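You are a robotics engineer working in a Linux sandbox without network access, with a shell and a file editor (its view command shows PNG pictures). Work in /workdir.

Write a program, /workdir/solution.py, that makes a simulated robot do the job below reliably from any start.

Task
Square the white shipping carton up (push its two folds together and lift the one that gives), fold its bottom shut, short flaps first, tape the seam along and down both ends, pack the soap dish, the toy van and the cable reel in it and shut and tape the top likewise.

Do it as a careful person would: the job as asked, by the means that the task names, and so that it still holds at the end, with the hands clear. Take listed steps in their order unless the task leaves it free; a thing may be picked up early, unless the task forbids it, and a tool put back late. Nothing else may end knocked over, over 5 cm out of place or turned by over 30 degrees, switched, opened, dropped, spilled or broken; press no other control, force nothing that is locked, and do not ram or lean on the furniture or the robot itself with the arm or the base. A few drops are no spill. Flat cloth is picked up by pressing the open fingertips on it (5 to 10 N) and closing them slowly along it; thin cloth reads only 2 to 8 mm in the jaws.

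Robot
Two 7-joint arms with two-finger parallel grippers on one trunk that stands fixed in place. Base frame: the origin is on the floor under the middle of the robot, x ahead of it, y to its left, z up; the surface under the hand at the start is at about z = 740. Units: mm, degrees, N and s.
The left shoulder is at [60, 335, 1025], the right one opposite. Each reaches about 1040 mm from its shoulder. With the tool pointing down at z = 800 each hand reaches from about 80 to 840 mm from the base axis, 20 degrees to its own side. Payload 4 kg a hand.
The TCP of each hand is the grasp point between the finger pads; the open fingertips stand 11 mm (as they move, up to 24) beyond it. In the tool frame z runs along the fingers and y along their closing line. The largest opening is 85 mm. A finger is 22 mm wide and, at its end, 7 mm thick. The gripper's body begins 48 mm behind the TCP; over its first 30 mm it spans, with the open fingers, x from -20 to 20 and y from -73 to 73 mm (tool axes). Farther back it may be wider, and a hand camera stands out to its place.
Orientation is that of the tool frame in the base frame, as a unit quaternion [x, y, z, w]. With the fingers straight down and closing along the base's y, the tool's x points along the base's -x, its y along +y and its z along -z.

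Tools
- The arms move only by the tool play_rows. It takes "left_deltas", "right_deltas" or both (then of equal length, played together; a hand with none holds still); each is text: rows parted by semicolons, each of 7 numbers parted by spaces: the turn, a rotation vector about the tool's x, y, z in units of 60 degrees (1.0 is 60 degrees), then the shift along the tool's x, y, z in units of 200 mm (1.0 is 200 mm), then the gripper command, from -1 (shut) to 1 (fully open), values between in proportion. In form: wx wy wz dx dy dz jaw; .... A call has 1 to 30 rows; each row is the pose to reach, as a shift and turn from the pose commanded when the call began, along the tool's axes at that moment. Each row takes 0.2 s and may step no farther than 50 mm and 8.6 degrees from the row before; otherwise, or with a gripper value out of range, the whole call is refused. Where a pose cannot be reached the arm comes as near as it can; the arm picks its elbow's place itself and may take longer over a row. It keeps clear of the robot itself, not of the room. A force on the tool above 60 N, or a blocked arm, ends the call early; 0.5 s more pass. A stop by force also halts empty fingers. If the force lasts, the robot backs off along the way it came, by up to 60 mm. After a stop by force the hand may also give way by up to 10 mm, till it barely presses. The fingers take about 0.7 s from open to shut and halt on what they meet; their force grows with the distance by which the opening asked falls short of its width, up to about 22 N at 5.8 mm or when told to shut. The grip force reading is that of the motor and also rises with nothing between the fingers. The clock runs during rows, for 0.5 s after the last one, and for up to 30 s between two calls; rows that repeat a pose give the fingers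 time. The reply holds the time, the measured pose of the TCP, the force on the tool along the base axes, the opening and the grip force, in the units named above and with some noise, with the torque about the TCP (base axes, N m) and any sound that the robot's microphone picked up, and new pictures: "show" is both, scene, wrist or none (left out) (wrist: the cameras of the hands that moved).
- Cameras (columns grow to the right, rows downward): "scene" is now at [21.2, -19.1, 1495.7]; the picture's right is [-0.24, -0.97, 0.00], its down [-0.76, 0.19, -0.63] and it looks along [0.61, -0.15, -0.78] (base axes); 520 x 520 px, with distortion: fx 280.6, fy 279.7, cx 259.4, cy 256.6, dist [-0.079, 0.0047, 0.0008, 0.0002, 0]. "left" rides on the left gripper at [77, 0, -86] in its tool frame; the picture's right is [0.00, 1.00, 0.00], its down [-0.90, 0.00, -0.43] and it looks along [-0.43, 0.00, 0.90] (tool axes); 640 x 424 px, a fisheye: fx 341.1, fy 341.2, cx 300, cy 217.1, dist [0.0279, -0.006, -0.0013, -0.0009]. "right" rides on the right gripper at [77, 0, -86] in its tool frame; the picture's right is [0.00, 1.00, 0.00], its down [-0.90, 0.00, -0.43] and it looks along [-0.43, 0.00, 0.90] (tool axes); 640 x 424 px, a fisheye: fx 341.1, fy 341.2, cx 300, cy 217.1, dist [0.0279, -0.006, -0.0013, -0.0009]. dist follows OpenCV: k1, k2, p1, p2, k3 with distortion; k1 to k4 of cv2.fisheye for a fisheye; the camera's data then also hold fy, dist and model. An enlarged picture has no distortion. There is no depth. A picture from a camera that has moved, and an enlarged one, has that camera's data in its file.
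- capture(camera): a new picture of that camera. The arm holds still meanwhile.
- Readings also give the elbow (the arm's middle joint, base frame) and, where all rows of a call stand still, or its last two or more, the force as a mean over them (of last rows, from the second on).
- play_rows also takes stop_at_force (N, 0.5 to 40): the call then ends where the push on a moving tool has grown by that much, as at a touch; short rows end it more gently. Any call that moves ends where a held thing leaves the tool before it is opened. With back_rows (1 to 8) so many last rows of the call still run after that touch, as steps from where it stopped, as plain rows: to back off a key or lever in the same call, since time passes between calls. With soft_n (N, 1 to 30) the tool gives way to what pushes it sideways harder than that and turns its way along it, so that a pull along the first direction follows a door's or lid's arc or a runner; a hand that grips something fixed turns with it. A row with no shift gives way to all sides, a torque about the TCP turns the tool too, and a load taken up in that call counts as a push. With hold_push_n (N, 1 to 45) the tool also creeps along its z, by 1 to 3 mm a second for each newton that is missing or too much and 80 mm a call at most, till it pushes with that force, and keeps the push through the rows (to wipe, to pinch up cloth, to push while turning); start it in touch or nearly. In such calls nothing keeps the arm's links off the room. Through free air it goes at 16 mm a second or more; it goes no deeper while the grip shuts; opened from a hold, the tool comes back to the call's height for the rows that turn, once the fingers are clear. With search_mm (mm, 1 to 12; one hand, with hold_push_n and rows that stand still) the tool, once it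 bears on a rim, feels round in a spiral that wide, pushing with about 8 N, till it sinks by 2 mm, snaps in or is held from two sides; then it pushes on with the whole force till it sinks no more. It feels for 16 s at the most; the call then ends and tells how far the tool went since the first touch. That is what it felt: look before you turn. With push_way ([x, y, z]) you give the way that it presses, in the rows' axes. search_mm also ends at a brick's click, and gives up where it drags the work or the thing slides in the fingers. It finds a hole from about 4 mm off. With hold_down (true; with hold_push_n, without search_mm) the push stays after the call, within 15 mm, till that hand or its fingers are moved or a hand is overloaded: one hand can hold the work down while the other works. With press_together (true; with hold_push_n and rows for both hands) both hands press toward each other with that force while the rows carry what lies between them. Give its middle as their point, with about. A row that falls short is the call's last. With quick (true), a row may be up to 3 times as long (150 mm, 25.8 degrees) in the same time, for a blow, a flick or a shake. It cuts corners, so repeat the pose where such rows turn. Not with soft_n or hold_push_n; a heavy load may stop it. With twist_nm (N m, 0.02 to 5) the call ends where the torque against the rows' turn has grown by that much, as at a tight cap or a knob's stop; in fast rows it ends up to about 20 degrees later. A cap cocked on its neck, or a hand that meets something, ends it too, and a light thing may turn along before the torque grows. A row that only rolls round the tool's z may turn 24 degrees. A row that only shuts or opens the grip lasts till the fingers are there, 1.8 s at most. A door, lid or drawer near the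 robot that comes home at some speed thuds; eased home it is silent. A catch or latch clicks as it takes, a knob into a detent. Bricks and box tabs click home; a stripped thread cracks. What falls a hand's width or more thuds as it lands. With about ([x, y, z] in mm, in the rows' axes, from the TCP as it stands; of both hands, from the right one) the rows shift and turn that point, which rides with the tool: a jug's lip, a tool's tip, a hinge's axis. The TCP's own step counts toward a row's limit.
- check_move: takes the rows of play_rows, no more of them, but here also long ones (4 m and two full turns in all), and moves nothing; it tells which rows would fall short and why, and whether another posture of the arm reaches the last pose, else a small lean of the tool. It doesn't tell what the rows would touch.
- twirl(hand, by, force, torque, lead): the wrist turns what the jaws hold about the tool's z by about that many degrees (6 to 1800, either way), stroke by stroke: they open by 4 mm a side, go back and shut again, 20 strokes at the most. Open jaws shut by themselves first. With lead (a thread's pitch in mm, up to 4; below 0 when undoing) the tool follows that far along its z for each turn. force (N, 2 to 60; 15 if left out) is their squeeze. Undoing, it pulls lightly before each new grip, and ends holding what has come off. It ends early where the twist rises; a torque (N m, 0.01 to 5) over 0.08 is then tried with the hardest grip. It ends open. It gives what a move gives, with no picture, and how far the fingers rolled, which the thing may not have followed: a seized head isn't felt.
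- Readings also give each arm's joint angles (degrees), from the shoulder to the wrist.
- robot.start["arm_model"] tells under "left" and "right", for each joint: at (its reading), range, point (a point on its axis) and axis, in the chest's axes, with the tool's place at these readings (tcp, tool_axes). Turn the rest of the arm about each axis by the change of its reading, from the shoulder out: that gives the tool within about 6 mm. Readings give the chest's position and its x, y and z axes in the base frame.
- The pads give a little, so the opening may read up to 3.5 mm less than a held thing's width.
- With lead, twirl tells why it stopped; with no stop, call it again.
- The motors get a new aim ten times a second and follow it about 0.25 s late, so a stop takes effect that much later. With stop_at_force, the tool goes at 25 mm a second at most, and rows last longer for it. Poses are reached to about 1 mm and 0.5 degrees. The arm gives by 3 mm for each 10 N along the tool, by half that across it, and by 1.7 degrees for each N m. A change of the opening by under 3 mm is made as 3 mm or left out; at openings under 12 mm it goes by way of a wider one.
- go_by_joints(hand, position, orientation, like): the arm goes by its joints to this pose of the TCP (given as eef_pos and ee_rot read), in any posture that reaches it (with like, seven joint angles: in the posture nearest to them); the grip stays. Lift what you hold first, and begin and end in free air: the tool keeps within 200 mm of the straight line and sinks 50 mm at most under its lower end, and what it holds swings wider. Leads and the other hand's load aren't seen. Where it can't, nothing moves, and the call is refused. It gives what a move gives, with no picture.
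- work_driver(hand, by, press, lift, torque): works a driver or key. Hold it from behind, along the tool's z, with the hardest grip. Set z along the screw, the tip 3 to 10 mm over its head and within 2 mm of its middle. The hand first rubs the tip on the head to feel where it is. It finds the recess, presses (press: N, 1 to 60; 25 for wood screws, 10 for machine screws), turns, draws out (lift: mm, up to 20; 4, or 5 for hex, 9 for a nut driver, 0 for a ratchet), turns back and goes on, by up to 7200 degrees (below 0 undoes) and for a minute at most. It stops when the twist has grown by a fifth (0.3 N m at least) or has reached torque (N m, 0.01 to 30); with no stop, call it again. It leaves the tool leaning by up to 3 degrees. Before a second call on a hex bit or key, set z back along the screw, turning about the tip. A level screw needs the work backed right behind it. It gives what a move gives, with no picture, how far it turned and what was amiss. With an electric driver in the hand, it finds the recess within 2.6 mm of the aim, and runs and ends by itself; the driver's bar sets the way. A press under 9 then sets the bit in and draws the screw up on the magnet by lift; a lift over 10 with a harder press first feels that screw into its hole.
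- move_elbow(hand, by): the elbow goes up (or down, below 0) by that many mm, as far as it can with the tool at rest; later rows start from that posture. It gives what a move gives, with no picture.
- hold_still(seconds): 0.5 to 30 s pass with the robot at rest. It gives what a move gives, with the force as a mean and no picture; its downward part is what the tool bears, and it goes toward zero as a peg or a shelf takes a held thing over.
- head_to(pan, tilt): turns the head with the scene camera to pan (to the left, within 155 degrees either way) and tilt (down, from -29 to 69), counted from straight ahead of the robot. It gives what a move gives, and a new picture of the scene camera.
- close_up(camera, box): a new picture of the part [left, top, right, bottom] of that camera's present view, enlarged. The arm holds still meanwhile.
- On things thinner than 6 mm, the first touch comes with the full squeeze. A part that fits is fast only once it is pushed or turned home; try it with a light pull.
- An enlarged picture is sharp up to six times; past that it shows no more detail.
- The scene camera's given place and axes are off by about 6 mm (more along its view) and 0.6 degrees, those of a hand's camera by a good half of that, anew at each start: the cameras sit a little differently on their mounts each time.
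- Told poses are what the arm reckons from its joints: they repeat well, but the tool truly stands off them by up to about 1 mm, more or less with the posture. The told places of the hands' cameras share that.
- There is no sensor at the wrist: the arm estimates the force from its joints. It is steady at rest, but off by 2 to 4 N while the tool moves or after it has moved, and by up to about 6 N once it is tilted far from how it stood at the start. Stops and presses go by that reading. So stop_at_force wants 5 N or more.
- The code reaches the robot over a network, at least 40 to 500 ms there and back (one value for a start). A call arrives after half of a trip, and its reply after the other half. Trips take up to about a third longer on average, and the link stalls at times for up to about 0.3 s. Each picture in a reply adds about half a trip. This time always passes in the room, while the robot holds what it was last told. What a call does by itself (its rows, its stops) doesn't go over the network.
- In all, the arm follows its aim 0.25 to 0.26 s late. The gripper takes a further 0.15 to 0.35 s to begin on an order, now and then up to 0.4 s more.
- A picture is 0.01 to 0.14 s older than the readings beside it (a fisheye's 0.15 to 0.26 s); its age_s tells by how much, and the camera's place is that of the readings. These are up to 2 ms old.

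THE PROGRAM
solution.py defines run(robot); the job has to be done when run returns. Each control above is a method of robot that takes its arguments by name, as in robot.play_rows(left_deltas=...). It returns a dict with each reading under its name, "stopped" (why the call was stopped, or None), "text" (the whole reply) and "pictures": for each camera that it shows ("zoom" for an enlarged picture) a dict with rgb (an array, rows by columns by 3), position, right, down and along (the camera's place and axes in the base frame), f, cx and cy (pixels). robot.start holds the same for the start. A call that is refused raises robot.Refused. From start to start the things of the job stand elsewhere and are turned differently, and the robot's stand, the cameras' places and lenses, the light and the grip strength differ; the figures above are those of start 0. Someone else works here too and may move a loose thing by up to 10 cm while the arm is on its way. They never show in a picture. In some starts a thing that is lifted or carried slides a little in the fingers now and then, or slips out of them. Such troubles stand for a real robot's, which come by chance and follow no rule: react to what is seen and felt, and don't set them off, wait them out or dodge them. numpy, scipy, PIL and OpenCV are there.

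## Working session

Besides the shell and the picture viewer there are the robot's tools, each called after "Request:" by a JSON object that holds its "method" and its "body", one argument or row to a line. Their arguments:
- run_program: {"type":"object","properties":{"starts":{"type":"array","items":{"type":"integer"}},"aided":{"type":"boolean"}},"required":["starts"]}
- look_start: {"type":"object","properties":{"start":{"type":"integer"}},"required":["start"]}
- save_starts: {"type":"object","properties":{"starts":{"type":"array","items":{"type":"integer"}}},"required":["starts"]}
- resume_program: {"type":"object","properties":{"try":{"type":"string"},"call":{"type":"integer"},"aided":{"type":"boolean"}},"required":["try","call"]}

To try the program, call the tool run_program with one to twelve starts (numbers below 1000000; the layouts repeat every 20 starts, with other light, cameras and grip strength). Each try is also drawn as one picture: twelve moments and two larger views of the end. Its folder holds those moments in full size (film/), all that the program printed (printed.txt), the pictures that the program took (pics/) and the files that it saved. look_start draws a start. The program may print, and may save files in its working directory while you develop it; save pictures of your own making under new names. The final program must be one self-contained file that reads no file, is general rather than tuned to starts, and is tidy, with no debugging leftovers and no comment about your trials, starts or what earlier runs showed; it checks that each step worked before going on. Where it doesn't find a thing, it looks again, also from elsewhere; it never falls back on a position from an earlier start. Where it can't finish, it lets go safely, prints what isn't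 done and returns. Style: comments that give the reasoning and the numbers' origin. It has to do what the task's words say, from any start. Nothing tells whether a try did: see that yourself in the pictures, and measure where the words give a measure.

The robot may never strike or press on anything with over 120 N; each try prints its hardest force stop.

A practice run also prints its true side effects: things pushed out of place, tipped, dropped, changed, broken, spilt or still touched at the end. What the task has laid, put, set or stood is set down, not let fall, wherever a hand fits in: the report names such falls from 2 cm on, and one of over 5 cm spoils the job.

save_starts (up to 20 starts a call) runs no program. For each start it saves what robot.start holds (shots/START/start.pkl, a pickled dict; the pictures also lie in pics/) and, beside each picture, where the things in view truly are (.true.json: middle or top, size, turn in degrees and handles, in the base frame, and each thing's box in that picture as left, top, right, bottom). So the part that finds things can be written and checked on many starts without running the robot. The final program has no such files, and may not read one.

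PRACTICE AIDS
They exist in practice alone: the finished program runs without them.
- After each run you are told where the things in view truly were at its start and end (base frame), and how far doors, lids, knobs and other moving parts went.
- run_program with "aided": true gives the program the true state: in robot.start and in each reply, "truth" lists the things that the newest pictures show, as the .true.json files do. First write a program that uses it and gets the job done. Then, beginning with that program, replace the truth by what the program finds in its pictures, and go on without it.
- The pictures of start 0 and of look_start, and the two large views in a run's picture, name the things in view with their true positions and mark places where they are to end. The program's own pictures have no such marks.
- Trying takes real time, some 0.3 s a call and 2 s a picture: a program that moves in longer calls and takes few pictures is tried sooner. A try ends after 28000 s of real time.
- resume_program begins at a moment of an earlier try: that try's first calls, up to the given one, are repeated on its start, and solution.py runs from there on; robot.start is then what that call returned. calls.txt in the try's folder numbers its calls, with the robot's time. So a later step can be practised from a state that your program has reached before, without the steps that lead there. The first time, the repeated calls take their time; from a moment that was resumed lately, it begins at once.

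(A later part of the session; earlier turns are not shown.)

View /tmp/m.png

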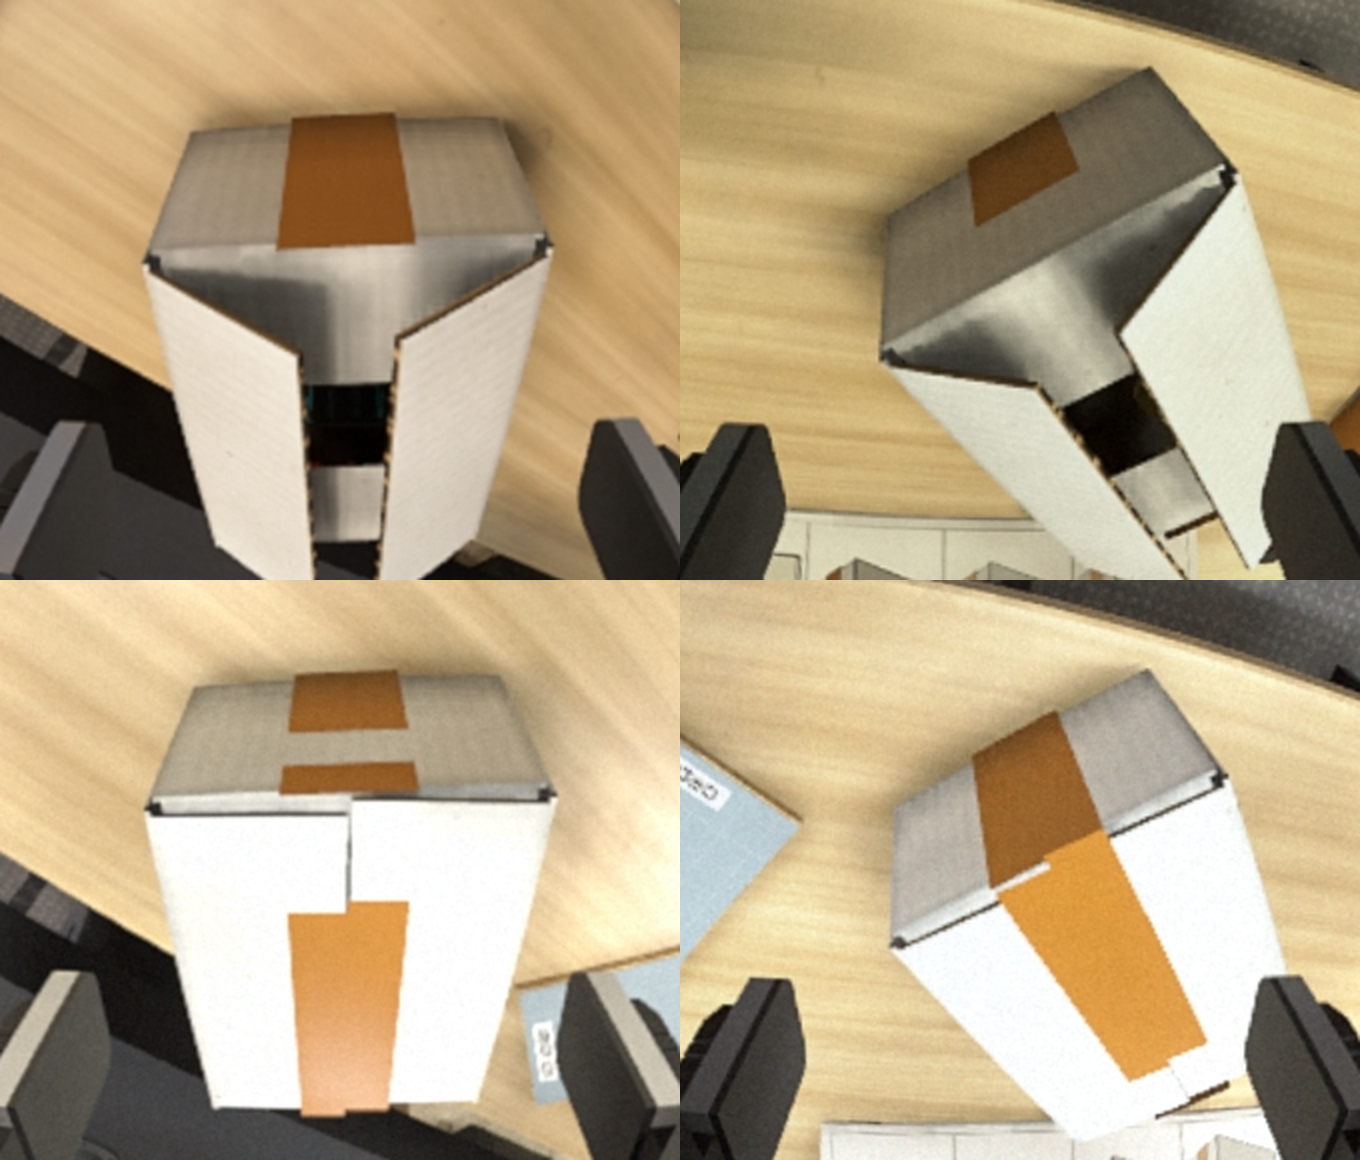

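```bash
cd /workdir; cat dev/util.py | head -60; cat dev/mock.py | head -80
```

```text
from lib0 import *
import json,glob
from PIL import Image
def load(run,name):
    run=sorted(glob.glob(f'/workdir/runs/{run}*'))[-1] if not run.startswith('/') else run
    f=sorted(glob.glob(f'{run}/pics/{name}*.png'))[0]
    c=json.load(open(f[:-4]+'.json')); c={k:(np.array(v,float) if isinstance(v,list) else v) for k,v in c.items()}
    c['rgb']=np.array(Image.open(f).convert('RGB')); return c
def rectify(c,o,ax,ay,xr,yr,res,grid=10):
    xs=np.arange(xr[0],xr[1],res); ys=np.arange(yr[1],yr[0],-res)
    P=o+xs[None,:,None]*ax+ys[:,None,None]*ay
    uv=project(c,P).astype(np.float32); im=cv2.remap(c['rgb'],uv[...,0],uv[...,1],cv2.INTER_CUBIC)
    if grid:
        ov=im.copy()
        for x in range(int(np.ceil(xr[0]/grid)*grid),xr[1],grid):
            u=int(round((x-xr[0])/res)); cv2.line(ov,(u,0),(u,im.shape[0]),(0,255,0),1)
        for y in range(int(np.ceil(yr[0]/grid)*grid),yr[1],grid):
            v=int(round((yr[1]-y)/res)); cv2.line(ov,(0,v),(im.shape[1],v),(0,255,0),1)
        im=cv2.addWeighted(im,.8,ov,.2,0)
        for x in range(int(np.ceil(xr[0]/grid/2)*grid*2),xr[1],grid*2): cv2.putText(im,str(x),(int((x-xr[0])/res),12),0,.35,(255,0,0),1)
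        for y in range(int(np.ceil(yr[0]/grid/2)*grid*2),yr[1],grid*2): cv2.putText(im,str(y),(0,int((yr[1]-y)/res)),0,.35,(255,0,0),1)
    return im
def save(im,f='/tmp/m.png'): Image.fromarray(im).save(f)
"""kinematic mock: python errors, joint limits, clearances. usage: mock.py start..."""
import os,sys,re,pickle,collections; sys.path.insert(0,'/workdir/dev')
import lib0; from lay import truth
import numpy as np, glob
src=''.join(open(f).read() for f in sorted(glob.glob('/workdir/src/?_*.py')))
exec(src.replace('raise Trouble(f"{control}','raise  Trouble(f"{control}').replace('raise Trouble(','str('))
np.set_printoptions(precision=0,suppress=True,linewidth=200)
def seg(a,b,r,n=8): return [(*(a+(b-a)*t),r) for t in np.linspace(0,1,n)]
def hand(p,R,w):
    S=[(83,0,-101,15),(-36,0,-102,19),(55,28,-153,20),(55,-28,-153,20),(0,50,-78,18),(0,-50,-78,18),(0,w/2+16,-30,15),(0,-w/2-16,-30,15)]
    return [(*(p+R@vec(*s[:3])),s[3]) for s in S]+seg(p-R[:,2]*105,p-R[:,2]*310,39)
def fingers(p,R,w): return [(*(p+R@vec(0,s*(w/2+5),z)),9) for s in(-1,1) for z in (fingertip(w)-9,-5)]
def gunpts(o,Rg):
    S=[(x,-17,0,14) for x in range(-145,0,20)]+[(38+28*cos_sin(a)[0],9.5+28*cos_sin(a)[1],0,27) for a in range(0,360,45)]+[(100,-25,0,24),(135,-45,0,18)]
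    return [(*(o+Rg@vec(*s[:3])),s[3]) for s in S]
def dist(A,B):
    A=np.array(A);B=np.array(B); return (np.linalg.norm(A[:,None,:3]-B[None,:,:3],axis=2)-A[:,None,3]-B[None,:,3]).min()
def quad(A,o,e1,e2):
    A=np.array(A); d=A[:,:3]-o; a=np.clip(d@e1/(e1@e1),0,1); b=np.clip(d@e2/(e2@e2),0,1)
    return (np.linalg.norm(d-a[:,None]*e1-b[:,None]*e2,axis=1)-A[:,3]).min()
class Mock:
    class Refused(Exception): pass
    def __init__(s,n):
        s.start=pickle.load(open(f'/workdir/shots/{n}/start.pkl','rb')); s.T={**truth((n+20)%40),**truth(n)}
        s.arm={h:lib0.Arm(s.start,h) for h in HANDS}; s.q={h:s.arm[h].q0.copy() for h in HANDS}
        s.cmd={h:(np.array(s.start[h+'_eef_pos']),Rotation.from_quat(s.start[h+'_ee_rot']).as_matrix(),85) for h in HANDS}
        s.t=0; s.calls=0; s.worst={}; s.step=''; s.job=None; s.pts={h:s.arm[h].fk(s.q[h])[2] for h in HANDS}
    def reply(s,text=''):
        s.calls+=1; r=dict(stopped=None,text=text,time=s.t,pictures=s.start['pictures'])
        for h in HANDS:
            p,R,w=s.cmd[h]; r.update({h+'_eef_pos':p,h+'_ee_rot':Rotation.from_matrix(R).as_quat(),h+'_grip_width':w or 22,h+'_force':[0,0,0],h+'_moment':[0,0,0],h+'_elbow':s.pts[h][3],h+'_joint angles':s.q[h]})
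        return r
    def note(s,k,v,lim):
        if v<lim:
            f=sys._getframe(1); 
            while f.f_code.co_name not in('go',): f=f.f_back
            key=(s.step,k); 
            if v<s.worst.get(key,(999,))[0]: s.worst[key]=(round(v),f.f_back.f_code.co_name,f.f_back.f_back.f_code.co_name,f.f_back.f_back.f_back.f_code.co_name,*(str(s.cmd[h][0])+str(s.q[h]) for h in HANDS if h in k or 'right' not in k and h=='left'))
    def check(s):
        H={h:hand(*s.cmd[h]) for h in HANDS}; F={h:fingers(*s.cmd[h]) for h in HANDS}
        A={h:seg(s.pts[h][1],s.pts[h][3],48,10)+seg(s.pts[h][3],s.pts[h][5],44,8) for h in HANDS}; G=[]
        if 'left' in s.job.hands.laden and s.cmd['left'][0][2]>900:
            p,R,_=s.cmd['left']; Rg=R@hand_on_gun(38)[1].T; G=gunpts(p-Rg@SEATED_AT,Rg)
        s.note('armarm',dist(H['left']+A['left']+G,H['right']+A['right']),25)
        if G: s.note('gun-fingers',dist(G,F['right']),15); s.note('gun-ownarm',dist(G,A['left']),15)
        l=s.T.get('carton leaflet'); al=H['left']+H['right']+F['left']+F['right']+G+A['left']+A['right']
        if l:
            d=heading(l['yaw']); n=np.cross(Z,d); n*=-np.sign(n[0]); c=vec(*l['centre'][:2],740)
            s.note('leaflet',min(quad(al,c-d*210+n*96*k,d*420,-n*96*k+Z*265) for k in(1,-1)),25)
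        if 'left' not in s.job.hands.laden and 'tape' not in s.step:
            g=s.T.get('blue tape gun')
            if g: s.note('gun',dist(H['left']+F['left'],gunpts(vec(*g['centre']),turn_by(Z*g['yaw']))),12)
        s.note('table',min(a[2]-a[3] for a in H['left']+H['right'])-740,20)
        c=s.job.carton
        if isinstance(c.shape,Box) and 'turn' not in s.step and 'move' not in s.step:
            o,u,n=c.frame(); body=H['left']+H['right']; m=999
            for out,span,half,hinge,ang in((u,n*SIDE,END,SHORT_HINGE,c.shape.short),(n,u*END,SIDE,LONG_HINGE,c.shape.long)):
                for k in(1,-1):
                    m=min(m,quad(body,o+k*out*half-span+Z*hinge,2*span,-Z*100)); cc,ss=cos_sin(ang)
                    if not('flaps' in s.step and (('short' in s.step)==(out is u))): m=min(m,quad(body,o+k*out*half-span+Z*hinge,2*span,70*(Z*cc-k*out*ss)))
            s.note('carton',m-2,6)
    def play_rows(s,**a):
        rows={h:[[float(v) for v in r.split()] for r in a[h+'_deltas'].split(';')] for h in HANDS if h+'_deltas' in a}
        base=dict(s.cmd); n=len(next(iter(rows.values()))); assert n<=30
        for i in range(n):
            for h in rows:
                r=np.array(rows[h][i]); p0,R0,_=base[h]; p=p0+R0@r[3:6]*200; R=R0@turn_by(r[:3]*60); pp,RR,_=s.cmd[h]
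                assert np.linalg.norm(p-pp)<=50 and np.linalg.norm(turn_of(RR.T@R))<=8.6,(np.linalg.norm(p-pp),np.linalg.norm(turn_of(RR.T@R)))
                s.cmd[h]=(p,R,(r[6]+1)*42.5); q=s.q[h].copy(); q[2]+=np.clip(0.15*((-35 if h=='left' else -35)-q[2]),-4,4)*0
                s.q[h],e=s.arm[h].ik(p,R,q,it=25); s.pts[h]=s.arm[h].fk(s.q[h])[2]
                s.note('ik-'+h,-e,-3); s.note('wrist-'+h,np.linalg.norm(p-R[:,2]*310-SHOULDER[h]),258); s.note('j7-'+h,175-abs(s.q[h][6]),8)
            s.t+=.2; s.check()
        s.t+=.7; r=s.reply('heard: rip'+(' snap' if sys._getframe(3).f_code.co_name=='cut' else ''))
        if 'stop_at_force' in a and sys._getframe(3).f_code.co_name=='lower': r['stopped']='as much as was asked'
        return r
    def go_by_joints(s,hand,position,orientation,like):
        R=Rotation.from_quat(orientation).as_matrix(); s.cmd[hand]=(np.array(position),R,s.cmd[hand][2]); s.q[hand],e=s.arm[hand].ik(np.array(position),R,np.array(like,float),it=100); s.pts[hand]=s.arm[hand].fk(s.q[hand])[2]; return s.reply()
    def hold_still(s,seconds): s.t+=seconds+.2; return s.reply()
    def capture(s,camera): s.t+=.3; return s.reply()
    def head_to(s,**a): s.t+=1; return s.reply()
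```

```bash
cd /workdir; cat src/a_geom.py src/b_things.py
```

```text
"""Square up a flat carton, shut and tape its bottom, pack it, shut and tape its top.

Units are mm, degrees, N and s, in the base frame. A thing's place on the table is
(x, y, heading). The carton is headed along its seams, toward the left hand's end.
"""
import re
from collections import namedtuple
from contextlib import suppress
from functools import partial
from itertools import product

import cv2
import numpy as np
from scipy.spatial.transform import Rotation

X, Y, Z = np.eye(3)
HANDS = ("left", "right")
TABLE = 740.0       # nominal height; where a millimetre counts it is felt for


class Trouble(Exception):
    """A step did not work."""


class OutOfReach(Trouble):
    """An arm fell short of a pose."""


# ---------------------------------------------------------------- geometry

def vec(*parts):
    return np.array(parts, float)


def unit(v):
    return v / np.linalg.norm(v, axis=-1, keepdims=True)


def cos_sin(degrees):
    return np.cos(np.radians(degrees)), np.sin(np.radians(degrees))


def wrap(degrees, period=360):
    return (degrees + period / 2) % period - period / 2


def heading(degrees):
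    return vec(*cos_sin(degrees), 0)


def heading_of(v):
    return np.degrees(np.arctan2(v[1], v[0]))


def turn_by(rotation_vector):
    return Rotation.from_rotvec(np.radians(rotation_vector)).as_matrix()


def turn_of(matrix):
    return np.degrees(Rotation.from_matrix(matrix).as_rotvec())


def tool_axes(z, x):
    """Tool frame with the fingers along z and the camera's side toward x."""
    z = unit(z)
    x = unit(x - z * (x @ z))
    return np.column_stack([x, np.cross(z, x), z])


def table_frame(place):
    """Origin on the table, the heading, and the direction to its left."""
    return vec(place[0], place[1], TABLE), heading(place[2]), heading(place[2] + 90)


# ---------------------------------------------------------------- the things

def block(xs, ys, zs):
    return np.array([(x, y, z) for x in xs for y in ys for z in zs], float)


def drum(x, y, radius, zs):
    return np.array([vec(x, y, z) + radius * heading(a) for a in range(0, 360, 30) for z in zs])


class Thing:
    """A coloured shape: convex solids in a frame that stands on the table."""

    spacing = 14        # between the outline's probes
    enough = 0.45       # share of the outline that has to lie on an edge

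    def __init__(self, name, colour, shape, turns=range(-24, 25, 6)):
        self.name, self.colour, self.shape = name, colour, shape
        self.turns = turns

    def variants(self, guess):
        """The places at a guessed spot that a search begins with."""
        return [vec(*guess[:2], guess[2] + turn, *guess[3:]) for turn in self.turns]

    def solids(self, place):
        origin, along, across = table_frame(place)
        return [origin + solid @ [along, across, Z] for solid in self.shape]

    def layers(self, place):
        """The outlines to look for, each as a colour and its solids."""
        return [(self.colour, self.solids(place))]


class Fingers(Thing):
    """A hand's open fingers: the pads and their backs. Their place is a shift in tool axes,
    counted from where their dark outline shows to a camera that sits as told."""

    spacing = 4

    def __init__(self, hand):
        parts = (((-9, 12), (42.5, 49.5), (-27, 9.2)), ((-5.5, 8.5), (49.5, 55), (-27, 0.7)))
        super().__init__("fingers", "dark",
                         [block(*part) * (1, side, 1) for part in parts for side in (-1, 1)])
        self.hand = hand

    def solids(self, place):
        return [self.hand.position + (solid + place) @ self.hand.axes.T for solid in self.shape]


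# The carton measures 200 x 140 x 100, in 4 mm card, with 70 mm flaps. From its centre:
END, SIDE = 102.0, 72.0                 # the middle of an end wall and of a long wall
CARD = 1.5                              # from there to the card's face
SHORT_HINGE, LONG_HINGE = 47.5, 51.5    # the creases of the short and of the long flaps
FLAP = 70.0
SHUT, OPEN = LONG_HINGE + 2, LONG_HINGE + FLAP      # a shut end, the rim of an open one
# From close by, much of its outline shows against the white leaflet, so less of it must do.


class Tube(Thing):
    """The carton before it is square: it lies on a long wall, with its flaps out.

    Its place is that of this wall, headed along it toward the left fold. The place's
    fourth number is the angle in that fold: 2 when flat, 90 when square.
    """

    spacing, enough = 25, 0.3
    centre = SIDE + CARD

    def __init__(self):
        super().__init__("carton", "white", None)

    def variants(self, guess):
        return [vec(*guess[:2], guess[2] + turn, angle)
                for turn in self.turns for angle in (2, 25, 45, 65, 80, 90)]

    def solids(self, place):
        c, s = cos_sin(place[3])
        rise = vec(-2 * SIDE * c, 0, 2 * SIDE * s)
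        wall = block((-100, END), (-OPEN, OPEN), (1, 4))
        self.shape = [np.vstack([wall, wall + rise])]
        return super().solids(place)


class Lying(Thing):
    """The square carton on a long wall. Its bottom end, open or shut, faces the robot."""

    spacing, enough = 25, 0.3
    centre = SIDE + CARD    # above the table

    def __init__(self, bottom):
        super().__init__("carton", "white", [
            block((-END - CARD, END + CARD), (-OPEN, bottom), (0, 2 * self.centre))])


class Box(Thing):
    """The standing carton: the height of its centre, and how far the short and the
    long flaps of its upper end are folded in (0 is upright, 90 shut)."""

    spacing, enough = 20, 0.3

    def __init__(self, centre, short, long):
        self.centre, self.short, self.long = centre, short, long
        shape = [block((-END - CARD, END + CARD), (-SIDE - CARD, SIDE + CARD),
                       (0, centre + LONG_HINGE))]
        for out, span, half, hinge, angle in ((X, Y * SIDE, END, SHORT_HINGE, short),
                                              (Y, X * END, SIDE, LONG_HINGE, long)):
            c, s = cos_sin(angle)
            shape += [np.array([side * out * (half - r * s) + Z * (centre + hinge + r * c) + corner
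                                for r in (0, FLAP) for corner in (-span, span)])
                      for side in (-1, 1) if angle < 90]
        super().__init__("carton", "white", shape)


# The gun lies on its side. Its frame is at the middle of its bounding box, 29 mm up,
# with x from the handle to the roller. Its handle and the roll's hub are blue.
GUN_HALF = 29
GUN = Thing("tape gun", "blue", [block((-153, -26), (-27, -7), (17, 41)),
                                 drum(38, 9.5, 37, (52, 54))], range(0, 360, 8))
GUN.enough = 0.65       # lying the wrong way up, it still has half of that outline
ROLL, ROLL_RADIUS = vec(38, 9.5, 0), 53


class FallenGun(Thing):
    """The gun as it may lie after a fall: its handle, its roll of tape and the hub.

    Its place is that of the roll's middle, and goes on with how far the nose points up and
    how far the gun is turned about its length. At 0 the hub is up, at 180 the side plate.
    At 90 either way it stands on the roll's rim, and only then can it rock.
    """

    enough = 0.4        # from straight above, the roll's side is as pale as the table

    def __init__(self):
        super().__init__(GUN.name, None, None)

    def variants(self, guess):
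        if len(guess) > 3:      # the head, looking aslant, has told the attitude
            return super().variants(guess)
        return [vec(*guess[:2], turn, *attitude) for turn in range(0, 360, 4)
                for attitude in ((0, 0), (0, 180), (0, 90), (20, -90), (35, -90))]

    @staticmethod
    def turned(place):
        return 90 * round(place[4] / 90)

    def points(self, points, place):
        origin, along, across = table_frame(place)
        turned = self.turned(place)
        height, pitch = (ROLL_RADIUS, place[3]) if turned % 180 else (GUN_HALF, 3.5 * turned / 180)
        axes = np.column_stack([along, across, Z]) @ turn_by(-pitch * Y) @ turn_by(turned * X)
        return origin + Z * height + (points - ROLL) @ axes.T

    def layers(self, place):
        handle, hub = (solid - GUN_HALF * Z for solid in GUN.shape)
        roll = drum(*ROLL[:2], ROLL_RADIUS, (-24, 24))
        if self.turned(place) == 180:   # the plate hides the handle's root and half of the roll
            handle[:, 0] = np.minimum(handle[:, 0], -34)
            hub, roll = (np.maximum(solid * (1, 1, -1), (-99, 17, -99)) for solid in (hub, roll))
        parts = [("blue", handle), ("orange", roll), ("blue", hub)]
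        return [(colour, [self.points(solid, place)])
                for colour, solid in parts[:2 if self.turned(place) % 180 else 3]]


# The goods lie on a board, and are headed along their length.
BOARD = 9
DISH = Thing("soap dish", "teal", [block((-44, 44), (-26, 26), (BOARD + 2, BOARD + 22))],
             range(0, 180, 15))
VAN = Thing("toy van", "red", [np.vstack([block((-38, 38), (-16, 16), (BOARD + 6, BOARD + 22)),
                                          block((-30, 30), (-16, 16), (BOARD + 36,))])],
            range(0, 180, 15))
REEL = Thing("cable reel", "yellow", [drum(0, 0, 24.5, (BOARD, BOARD + 30))], (0,))
```

```bash
cd /workdir; ls runs | tail -45 | tr '\n' ' '; echo; awk '/^== 5 /,/^-- done 5/' runs/056_start84/log.txt | grep -v TEXT | sed -e 's/ e\[[^]]*\]//g' -e 's/ M\[[^]]*\]//g' | cut -c1-200 | awk '!/ roll / || NR%6==0'; echo; awk '/^== 14 /,/^-- done 14/' runs/056_start84/log.txt | grep -v TEXT | sed -e 's/ e\[[^]]*\]//g' -e 's/ M\[[^]]*\]//g' | cut -c1-200 | awk '!/ roll / || NR%6==0'
```

```text
050_start70 050_start71 051_start22 051_start62 052_start61 053_start72 053_start73 053_start74 053_start75 053_start76 053_start77 053_start78 053_start79 053_start80 053_start81 053_start82 053_start83 054_start82 055_start78 056_start84 056_start85 056_start86 056_start87 056_start88 056_start89 056_start90 056_start91 056_start92 056_start93 056_start94 056_start95 057_start95 058_start21 059_start100 059_start101 059_start102 059_start103 059_start104 059_start105 059_start106 059_start107 059_start96 059_start97 059_start98 059_start99 
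== 5 tape the bottom
91 t214 travel | L p[389 391 1151] F[-0.7 0.6 -0.1] w0 q[-7 4 3 83 1 95 4] | R p[388 -392 1150] F[0.7 -0.2 -0.3] w0 q[-7 4 3 83 1 95 4]
92 t215 unwind | L p[389 391 1150] F[-0.5 0.5 -0.2] w0 q[-7 4 3 83 1 95 4]
93 t216 JOINTS left [389 391 1149] [-10 5 -1 83 1 95 4]
94 t218 JOINTS left [389 391 1149] [-26 5 -18 82 3 95 2]
95 t219 JOINTS left [389 391 1150] [-34 6 -28 82 3 95 1]
96 t220 unwind | R p[388 -391 1150] F[1.0 -0.5 0.0] w0 q[-7 4 3 83 1 95 4]
97 t221 JOINTS right [389 -391 1149] [-14 4 -5 83 1 95 3]
98 t223 JOINTS right [389 -391 1149] [-22 5 -13 83 2 95 2]
99 t224 JOINTS right [389 -391 1150] [-35 6 -29 82 4 95 0]
100 t229 travel | L p[385 436 962] F[-0.5 1.3 0.7] w85 q[-31 11 -15 111 3 58 -152]
  LOC 18 tape gun 1 guess [428 443 346] seen [434.6 423.2 346.3] 1.00
103 t232 travel | L p[391 416 962] F[-1.7 1.8 -1.9] w55 q[-28 11 -16 111 4 58 -155]
104 t240 come_down | L p[392 416 772] F[0.0 0.8 0.1] w55 q[-17 34 -3 126 4 21 -156]
105 t242 grip | L p[391 416 772] F[0.7 1.0 0.1] w22 q[-17 34 -3 126 4 21 -156]
107 t246 fetch | L p[391 416 922] F[-1.1 0.7 -4.8] w22 q[-17 14 -3 116 1 50 -152]
108 t250 travel | L p[380 119 1150] F[-1.2 1.9 -4.5] w22 q[14 11 -25 76 5 94 -143]
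109 t250 travel | R p[389 -391 1150] F[1.1 -1.0 -0.1] w0 q[-35 6 -29 82 4 95 0]
  GUN None model centre [407.8 81.8 1121.9] [406.8 85.8 1147.0]
  LOC 19 tape gun 1 guess [0 0 20 0] seen [-0.1 15.3 10.1 -8.4] 0.92
113 t256 travel | R p[442 -7 1207] F[1.2 0.9 0.5] w0 q[18 21 -8 59 -26 94 -104]
114 t261 seat | R p[438 7 1106] F[2.2 -0.7 0.3] w0 q[18 21 -9 78 -27 77 -96]
115 t262 seat | R p[448 -32 1158] F[1.3 0.6 0.6] w0 q[14 19 -7 70 -27 87 -96]
116 t263 travel | L p[380 120 1150] F[-2.0 0.9 -6.3] w22 q[14 11 -24 77 4 94 -143]
117 t266 travel | R p[389 -393 1150] F[1.6 0.5 -0.4] w0 q[-19 5 -10 82 2 95 3]
  GUN None model centre [407.8 81.8 1121.9] [406.8 85.8 1147.0]
  LOC 20 tape gun 1 guess [0 0 20 0] seen [2.1 16.8 40.7 -11.4] 0.88
121 t274 travel | L p[249 -68 1162] F[-1.7 0.6 -4.2] w22 q[26 -12 -49 112 32 38 -46]
122 t278 travel | R p[439 115 1056] F[1.6 -0.6 0.3] w85 q[38 43 -30 45 20 95 -16]
  LOC 21 Box 121.5 90 50 1 guess [390 70 43] seen [383.6 76.6 42.6] 0.76
125 t282 hold_down | R p[433 122 932] F[-0.5 -4.3 15.3] w62 q[36 46 -30 64 22 74 -22]
126 t284 lay_strip | L p[237 -65 1049] F[-1.4 1.2 -4.4] w22 q[-13 -13 -90 127 56 23 -76]
130 t288 roll | L p[255 -50 1051] F[-5.5 -2.4 -4.9] w22 q[-5 -11 -79 129 58 21 -76]
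134 t295 lay_strip | L p[245 -59 1112] F[-4.1 0.3 -5.1] w22 q[8 -6 -79 118 56 46 -67]
136 t298 roll | L p[239 -64 1101] F[-3.6 1.1 -5.1] w22 q[-5 -9 -90 118 54 42 -67]
142 t303 roll | L p[256 -48 1094] F[-4.3 -1.4 0.2] w22 q[3 -7 -81 122 58 41 -69]
145 t310 lay_strip | R p[424 -71 991] F[1.1 -0.3 0.2] w70 q[12 26 -35 89 15 70 -6]
148 t318 roll | L p[418 100 1121] F[-3.5 -0.5 3.2] w22 q[91 -26 60 122 -8 26 22]
151 t326 lay_strip | R p[332 27 991] F[0.2 -0.7 -0.3] w70 q[29 26 -36 88 16 71 -24]
152 t329 hold_down | R p[331 27 932] F[-3.4 -5.4 23.0] w61 q[30 30 -35 95 19 61 -27]
154 t335 lay_strip | L p[589 258 1032] F[0.4 0.6 -5.9] w22 q[120 -68 103 85 -6 61 26]
160 t340 roll | L p[579 250 1037] F[3.2 4.7 -7.5] w22 q[119 -67 102 88 -6 59 26]
163 t344 cut | L p[562 234 1018] F[-0.6 1.7 -6.2] w22 q[117 -65 101 96 -2 50 29]
164 t346 cut | L p[546 219 1034] F[1.8 3.6 -7.0] w22 q[115 -58 99 102 -2 45 31]
165 t348 lay_strip | L p[537 212 1177] F[-0.5 2.9 -6.3] w22 q[109 -40 85 93 -3 54 26]
166 t350 lay_strip | R p[332 28 1011] F[1.0 -1.5 -0.7] w70 q[29 25 -36 86 15 74 -24]
167 t353 travel | R p[389 -393 1150] F[0.9 0.4 -0.9] w70 q[-17 5 -7 82 2 95 3]
168 t356 unwind | L p[500 469 1020] F[-0.8 2.4 -4.5] w22 q[92 -64 94 90 12 69 47]
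169 t358 JOINTS left [472 447 1078] [86 -64 83 95 11 68 42]
170 t359 JOINTS left [420 431 1119] [76 -63 72 102 10 66 37]
171 t360 JOINTS left [375 448 1140] [57 -47 61 107 10 65 33]
172 t362 JOINTS left [375 480 1162] [36 -30 50 106 8 63 29]
173 t364 JOINTS left [414 479 1151] [23 -14 38 103 8 62 24]
174 t365 JOINTS left [468 466 1097] [18 2 33 99 7 60 19]
175 t367 JOINTS left [496 468 1021] [3 15 17 97 7 59 14]
176 t368 JOINTS left [496 470 1009] [-8 15 7 97 6 58 10]
177 t369 JOINTS left [495 468 1000] [-18 16 -3 98 6 56 5]
178 t371 JOINTS left [495 467 997] [-30 16 -15 98 5 55 -0]
179 t377 travel | L p[442 404 915] F[-1.6 0.5 -3.6] w22 q[-10 20 2 109 -1 51 -154]
180 t384 put_back | L p[392 416 774] F[-0.5 -0.1 5.8] w22 q[-13 33 2 126 -2 21 -150]
181 t386 grip | L p[392 416 774] F[-0.4 1.6 1.7] w55 q[-12 33 2 126 -2 21 -150]
183 t388 put_back | L p[391 416 893] F[0.6 1.2 -0.7] w55 q[-11 17 4 119 -2 44 -150]
184 t394 travel | L p[389 391 1151] F[-0.8 1.0 -2.1] w55 q[-13 4 -3 83 1 95 3]
185 t400 travel | L p[495 178 1041] F[-0.1 1.6 0.9] w85 q[5 28 -10 73 -8 88 -56] | R p[271 -28 1041] F[0.4 0.0 1.0] w85 q[23 0 -35 109 5 56 138]
  LOC 22 Box 121.5 90 90 2 guess [384 77 43] seen [385.8 81.2 42.5] 0.60
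-- done 5 call 188 t401 

== 14 tape the top
325 t681 travel | L p[389 391 1150] F[-1.1 -0.1 -0.1] w0 q[1 4 12 83 0 95 4] | R p[389 -391 1150] F[1.0 -0.9 -0.7] w0 q[-17 4 -8 83 2 95 3]
326 t682 unwind | L p[389 391 1150] F[-1.1 0.0 -0.2] w0 q[1 4 12 84 0 94 4]
327 t683 JOINTS left [389 391 1149] [-8 4 2 83 1 95 3]
328 t685 JOINTS left [390 391 1148] [-17 5 -8 83 2 95 2]
329 t686 JOINTS left [389 391 1149] [-24 5 -16 83 2 95 2]
330 t687 JOINTS left [389 391 1150] [-37 6 -31 82 4 95 0]
331 t693 travel | L p[392 416 962] F[-2.0 1.1 -1.6] w85 q[-30 11 -18 111 4 58 -156]
  LOC 43 tape gun 1 guess [435 423 346] seen [434.8 423.5 346.6] 1.00
334 t696 travel | L p[392 416 962] F[-2.0 1.5 -1.9] w55 q[-30 11 -18 111 4 58 -156]
335 t704 come_down | L p[392 416 772] F[-1.1 1.5 -0.5] w55 q[-15 34 -1 126 1 21 -153]
336 t706 grip | L p[392 416 772] F[-0.9 0.8 0.9] w22 q[-15 33 -1 126 1 20 -153]
338 t710 fetch | L p[392 416 923] F[-1.6 0.8 -6.1] w22 q[-14 14 1 116 -0 51 -151]
339 t713 travel | L p[380 120 1150] F[-1.0 -0.6 -2.2] w22 q[13 11 -26 76 5 94 -143]
340 t714 travel | R p[389 -390 1150] F[1.4 -0.3 0.6] w0 q[-17 4 -8 83 2 95 3]
  GUN None model centre [407.8 81.8 1121.9] [406.8 85.8 1147.0]
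  LOC 44 tape gun 1 guess [0 0 20 0] seen [1.4 15.3 40.4 -9.8] 0.88
344 t723 travel | L p[250 -68 1094] F[-4.0 -0.3 -4.1] w22 q[8 -10 -68 122 45 27 -63]
345 t726 travel | R p[439 116 989] F[1.0 -0.6 -0.4] w85 q[37 44 -29 57 20 83 -18]
  LOC 45 Box 53.5 90 50 1 guess [390 70 43] seen [380.9 61.4 43.1] 0.74
348 t731 hold_down | R p[431 109 862] F[-0.5 -3.4 15.6] w62 q[36 48 -28 73 23 64 -22]
349 t734 lay_strip | L p[235 -82 982] F[-3.1 2.0 -3.9] w22 q[-33 -30 -100 132 49 1 -78]
351 t736 roll | L p[251 -68 984] F[-5.2 1.5 -4.9] w22 q[-33 -30 -96 134 50 -2 -76]
357 t741 roll | L p[259 -59 984] F[-3.2 -0.4 -5.1] w22 q[-34 -30 -94 135 51 -5 -74]
363 t746 roll | L p[267 -52 985] F[-6.2 -3.4 -5.6] w22 q[-35 -29 -92 137 51 -8 -73]
366 t752 lay_strip | L p[256 -62 1046] F[-4.1 1.6 -4.6] w22 q[-23 -19 -97 126 52 23 -68]
369 t756 roll | L p[251 -67 1032] F[-4.0 -0.5 -4.3] w22 q[-26 -22 -99 126 51 20 -70]
375 t761 roll | L p[267 -52 1026] F[-4.6 0.8 3.8] w22 q[-26 -24 -95 130 54 15 -70]
378 t767 lay_strip | R p[422 -85 923] F[2.2 -0.4 -0.2] w70 q[11 28 -33 99 18 58 -7]
381 t775 roll | L p[427 98 1052] F[-3.7 -0.8 4.9] w22 q[112 -38 72 131 43 17 -23]
384 t783 lay_strip | R p[329 14 923] F[1.3 -1.2 -0.3] w70 q[29 29 -34 98 19 58 -26]
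385 t785 hold_down | R p[330 14 863] F[-1.9 -4.6 22.4] w62 q[31 34 -31 103 23 49 -30]
387 t791 lay_strip | L p[596 256 962] F[2.2 1.6 -5.1] w22 q[120 -91 83 87 28 61 5]
393 t796 roll | L p[586 248 968] F[4.1 2.5 -5.3] w22 q[120 -90 83 90 28 59 4]
396 t801 cut | L p[570 233 948] F[2.9 3.6 -8.0] w22 q[118 -88 85 98 34 52 4]
397 t802 cut | L p[554 217 964] F[2.6 5.3 -7.3] w22 q[117 -81 85 105 38 45 2]
398 t805 lay_strip | L p[547 211 1107] F[-1.1 2.3 -5.4] w22 q[116 -62 72 101 35 51 -2]
399 t806 lay_strip | R p[330 13 943] F[1.6 -0.9 -1.4] w70 q[28 27 -34 96 17 62 -25]
400 t810 travel | R p[390 -391 1150] F[1.3 -0.8 -0.6] w70 q[-16 4 -6 83 2 95 3]
401 t813 unwind | L p[500 470 1020] F[-1.7 0.9 -5.0] w22 q[96 -84 68 90 39 80 22]
402 t814 JOINTS left [474 448 1081] [92 -80 64 94 32 76 23]
403 t815 JOINTS left [434 415 1128] [85 -74 62 100 22 70 29]
404 t817 JOINTS left [371 388 1144] [74 -69 58 110 15 66 34]
405 t818 JOINTS left [322 389 1141] [65 -62 38 116 27 71 14]
406 t820 JOINTS left [329 407 1172] [44 -44 30 113 22 68 14]
407 t822 JOINTS left [368 426 1188] [25 -27 22 107 20 66 11]
408 t824 JOINTS left [421 467 1157] [7 -10 15 101 17 64 8]
409 t825 JOINTS left [482 465 1072] [-1 8 8 97 14 62 6]
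410 t826 JOINTS left [499 469 1020] [-11 15 0 96 11 60 4]
411 t828 JOINTS left [496 469 1000] [-20 16 -6 97 8 57 2]
412 t829 JOINTS left [494 466 985] [-29 18 -14 99 4 55 1]
413 t835 travel | L p[442 404 914] F[-0.7 1.1 -3.1] w22 q[-9 20 3 109 -2 51 -153]
414 t842 put_back | L p[392 416 774] F[1.4 0.1 1.7] w22 q[-14 33 1 126 -0 21 -152]
415 t844 grip | L p[392 416 774] F[1.1 0.0 -0.2] w55 q[-13 33 1 126 0 21 -152]
417 t847 put_back | L p[393 416 891] F[-1.9 1.4 -1.1] w55 q[-13 17 2 119 -1 44 -150]
418 t853 travel | L p[390 391 1150] F[-1.3 2.8 -3.4] w55 q[-15 4 -6 83 1 95 3]
419 t859 travel | L p[491 164 974] F[1.2 -0.6 -0.6] w85 q[5 31 -12 82 -7 76 -57] | R p[269 -42 973] F[1.5 -2.0 -0.7] w85 q[25 4 -33 121 8 42 134]
  LOC 46 Box 53.5 90 90 2 guess [381 61 43] seen [396.9 78.0 43.0] 0.58
-- done 14 call 422 t860 
```

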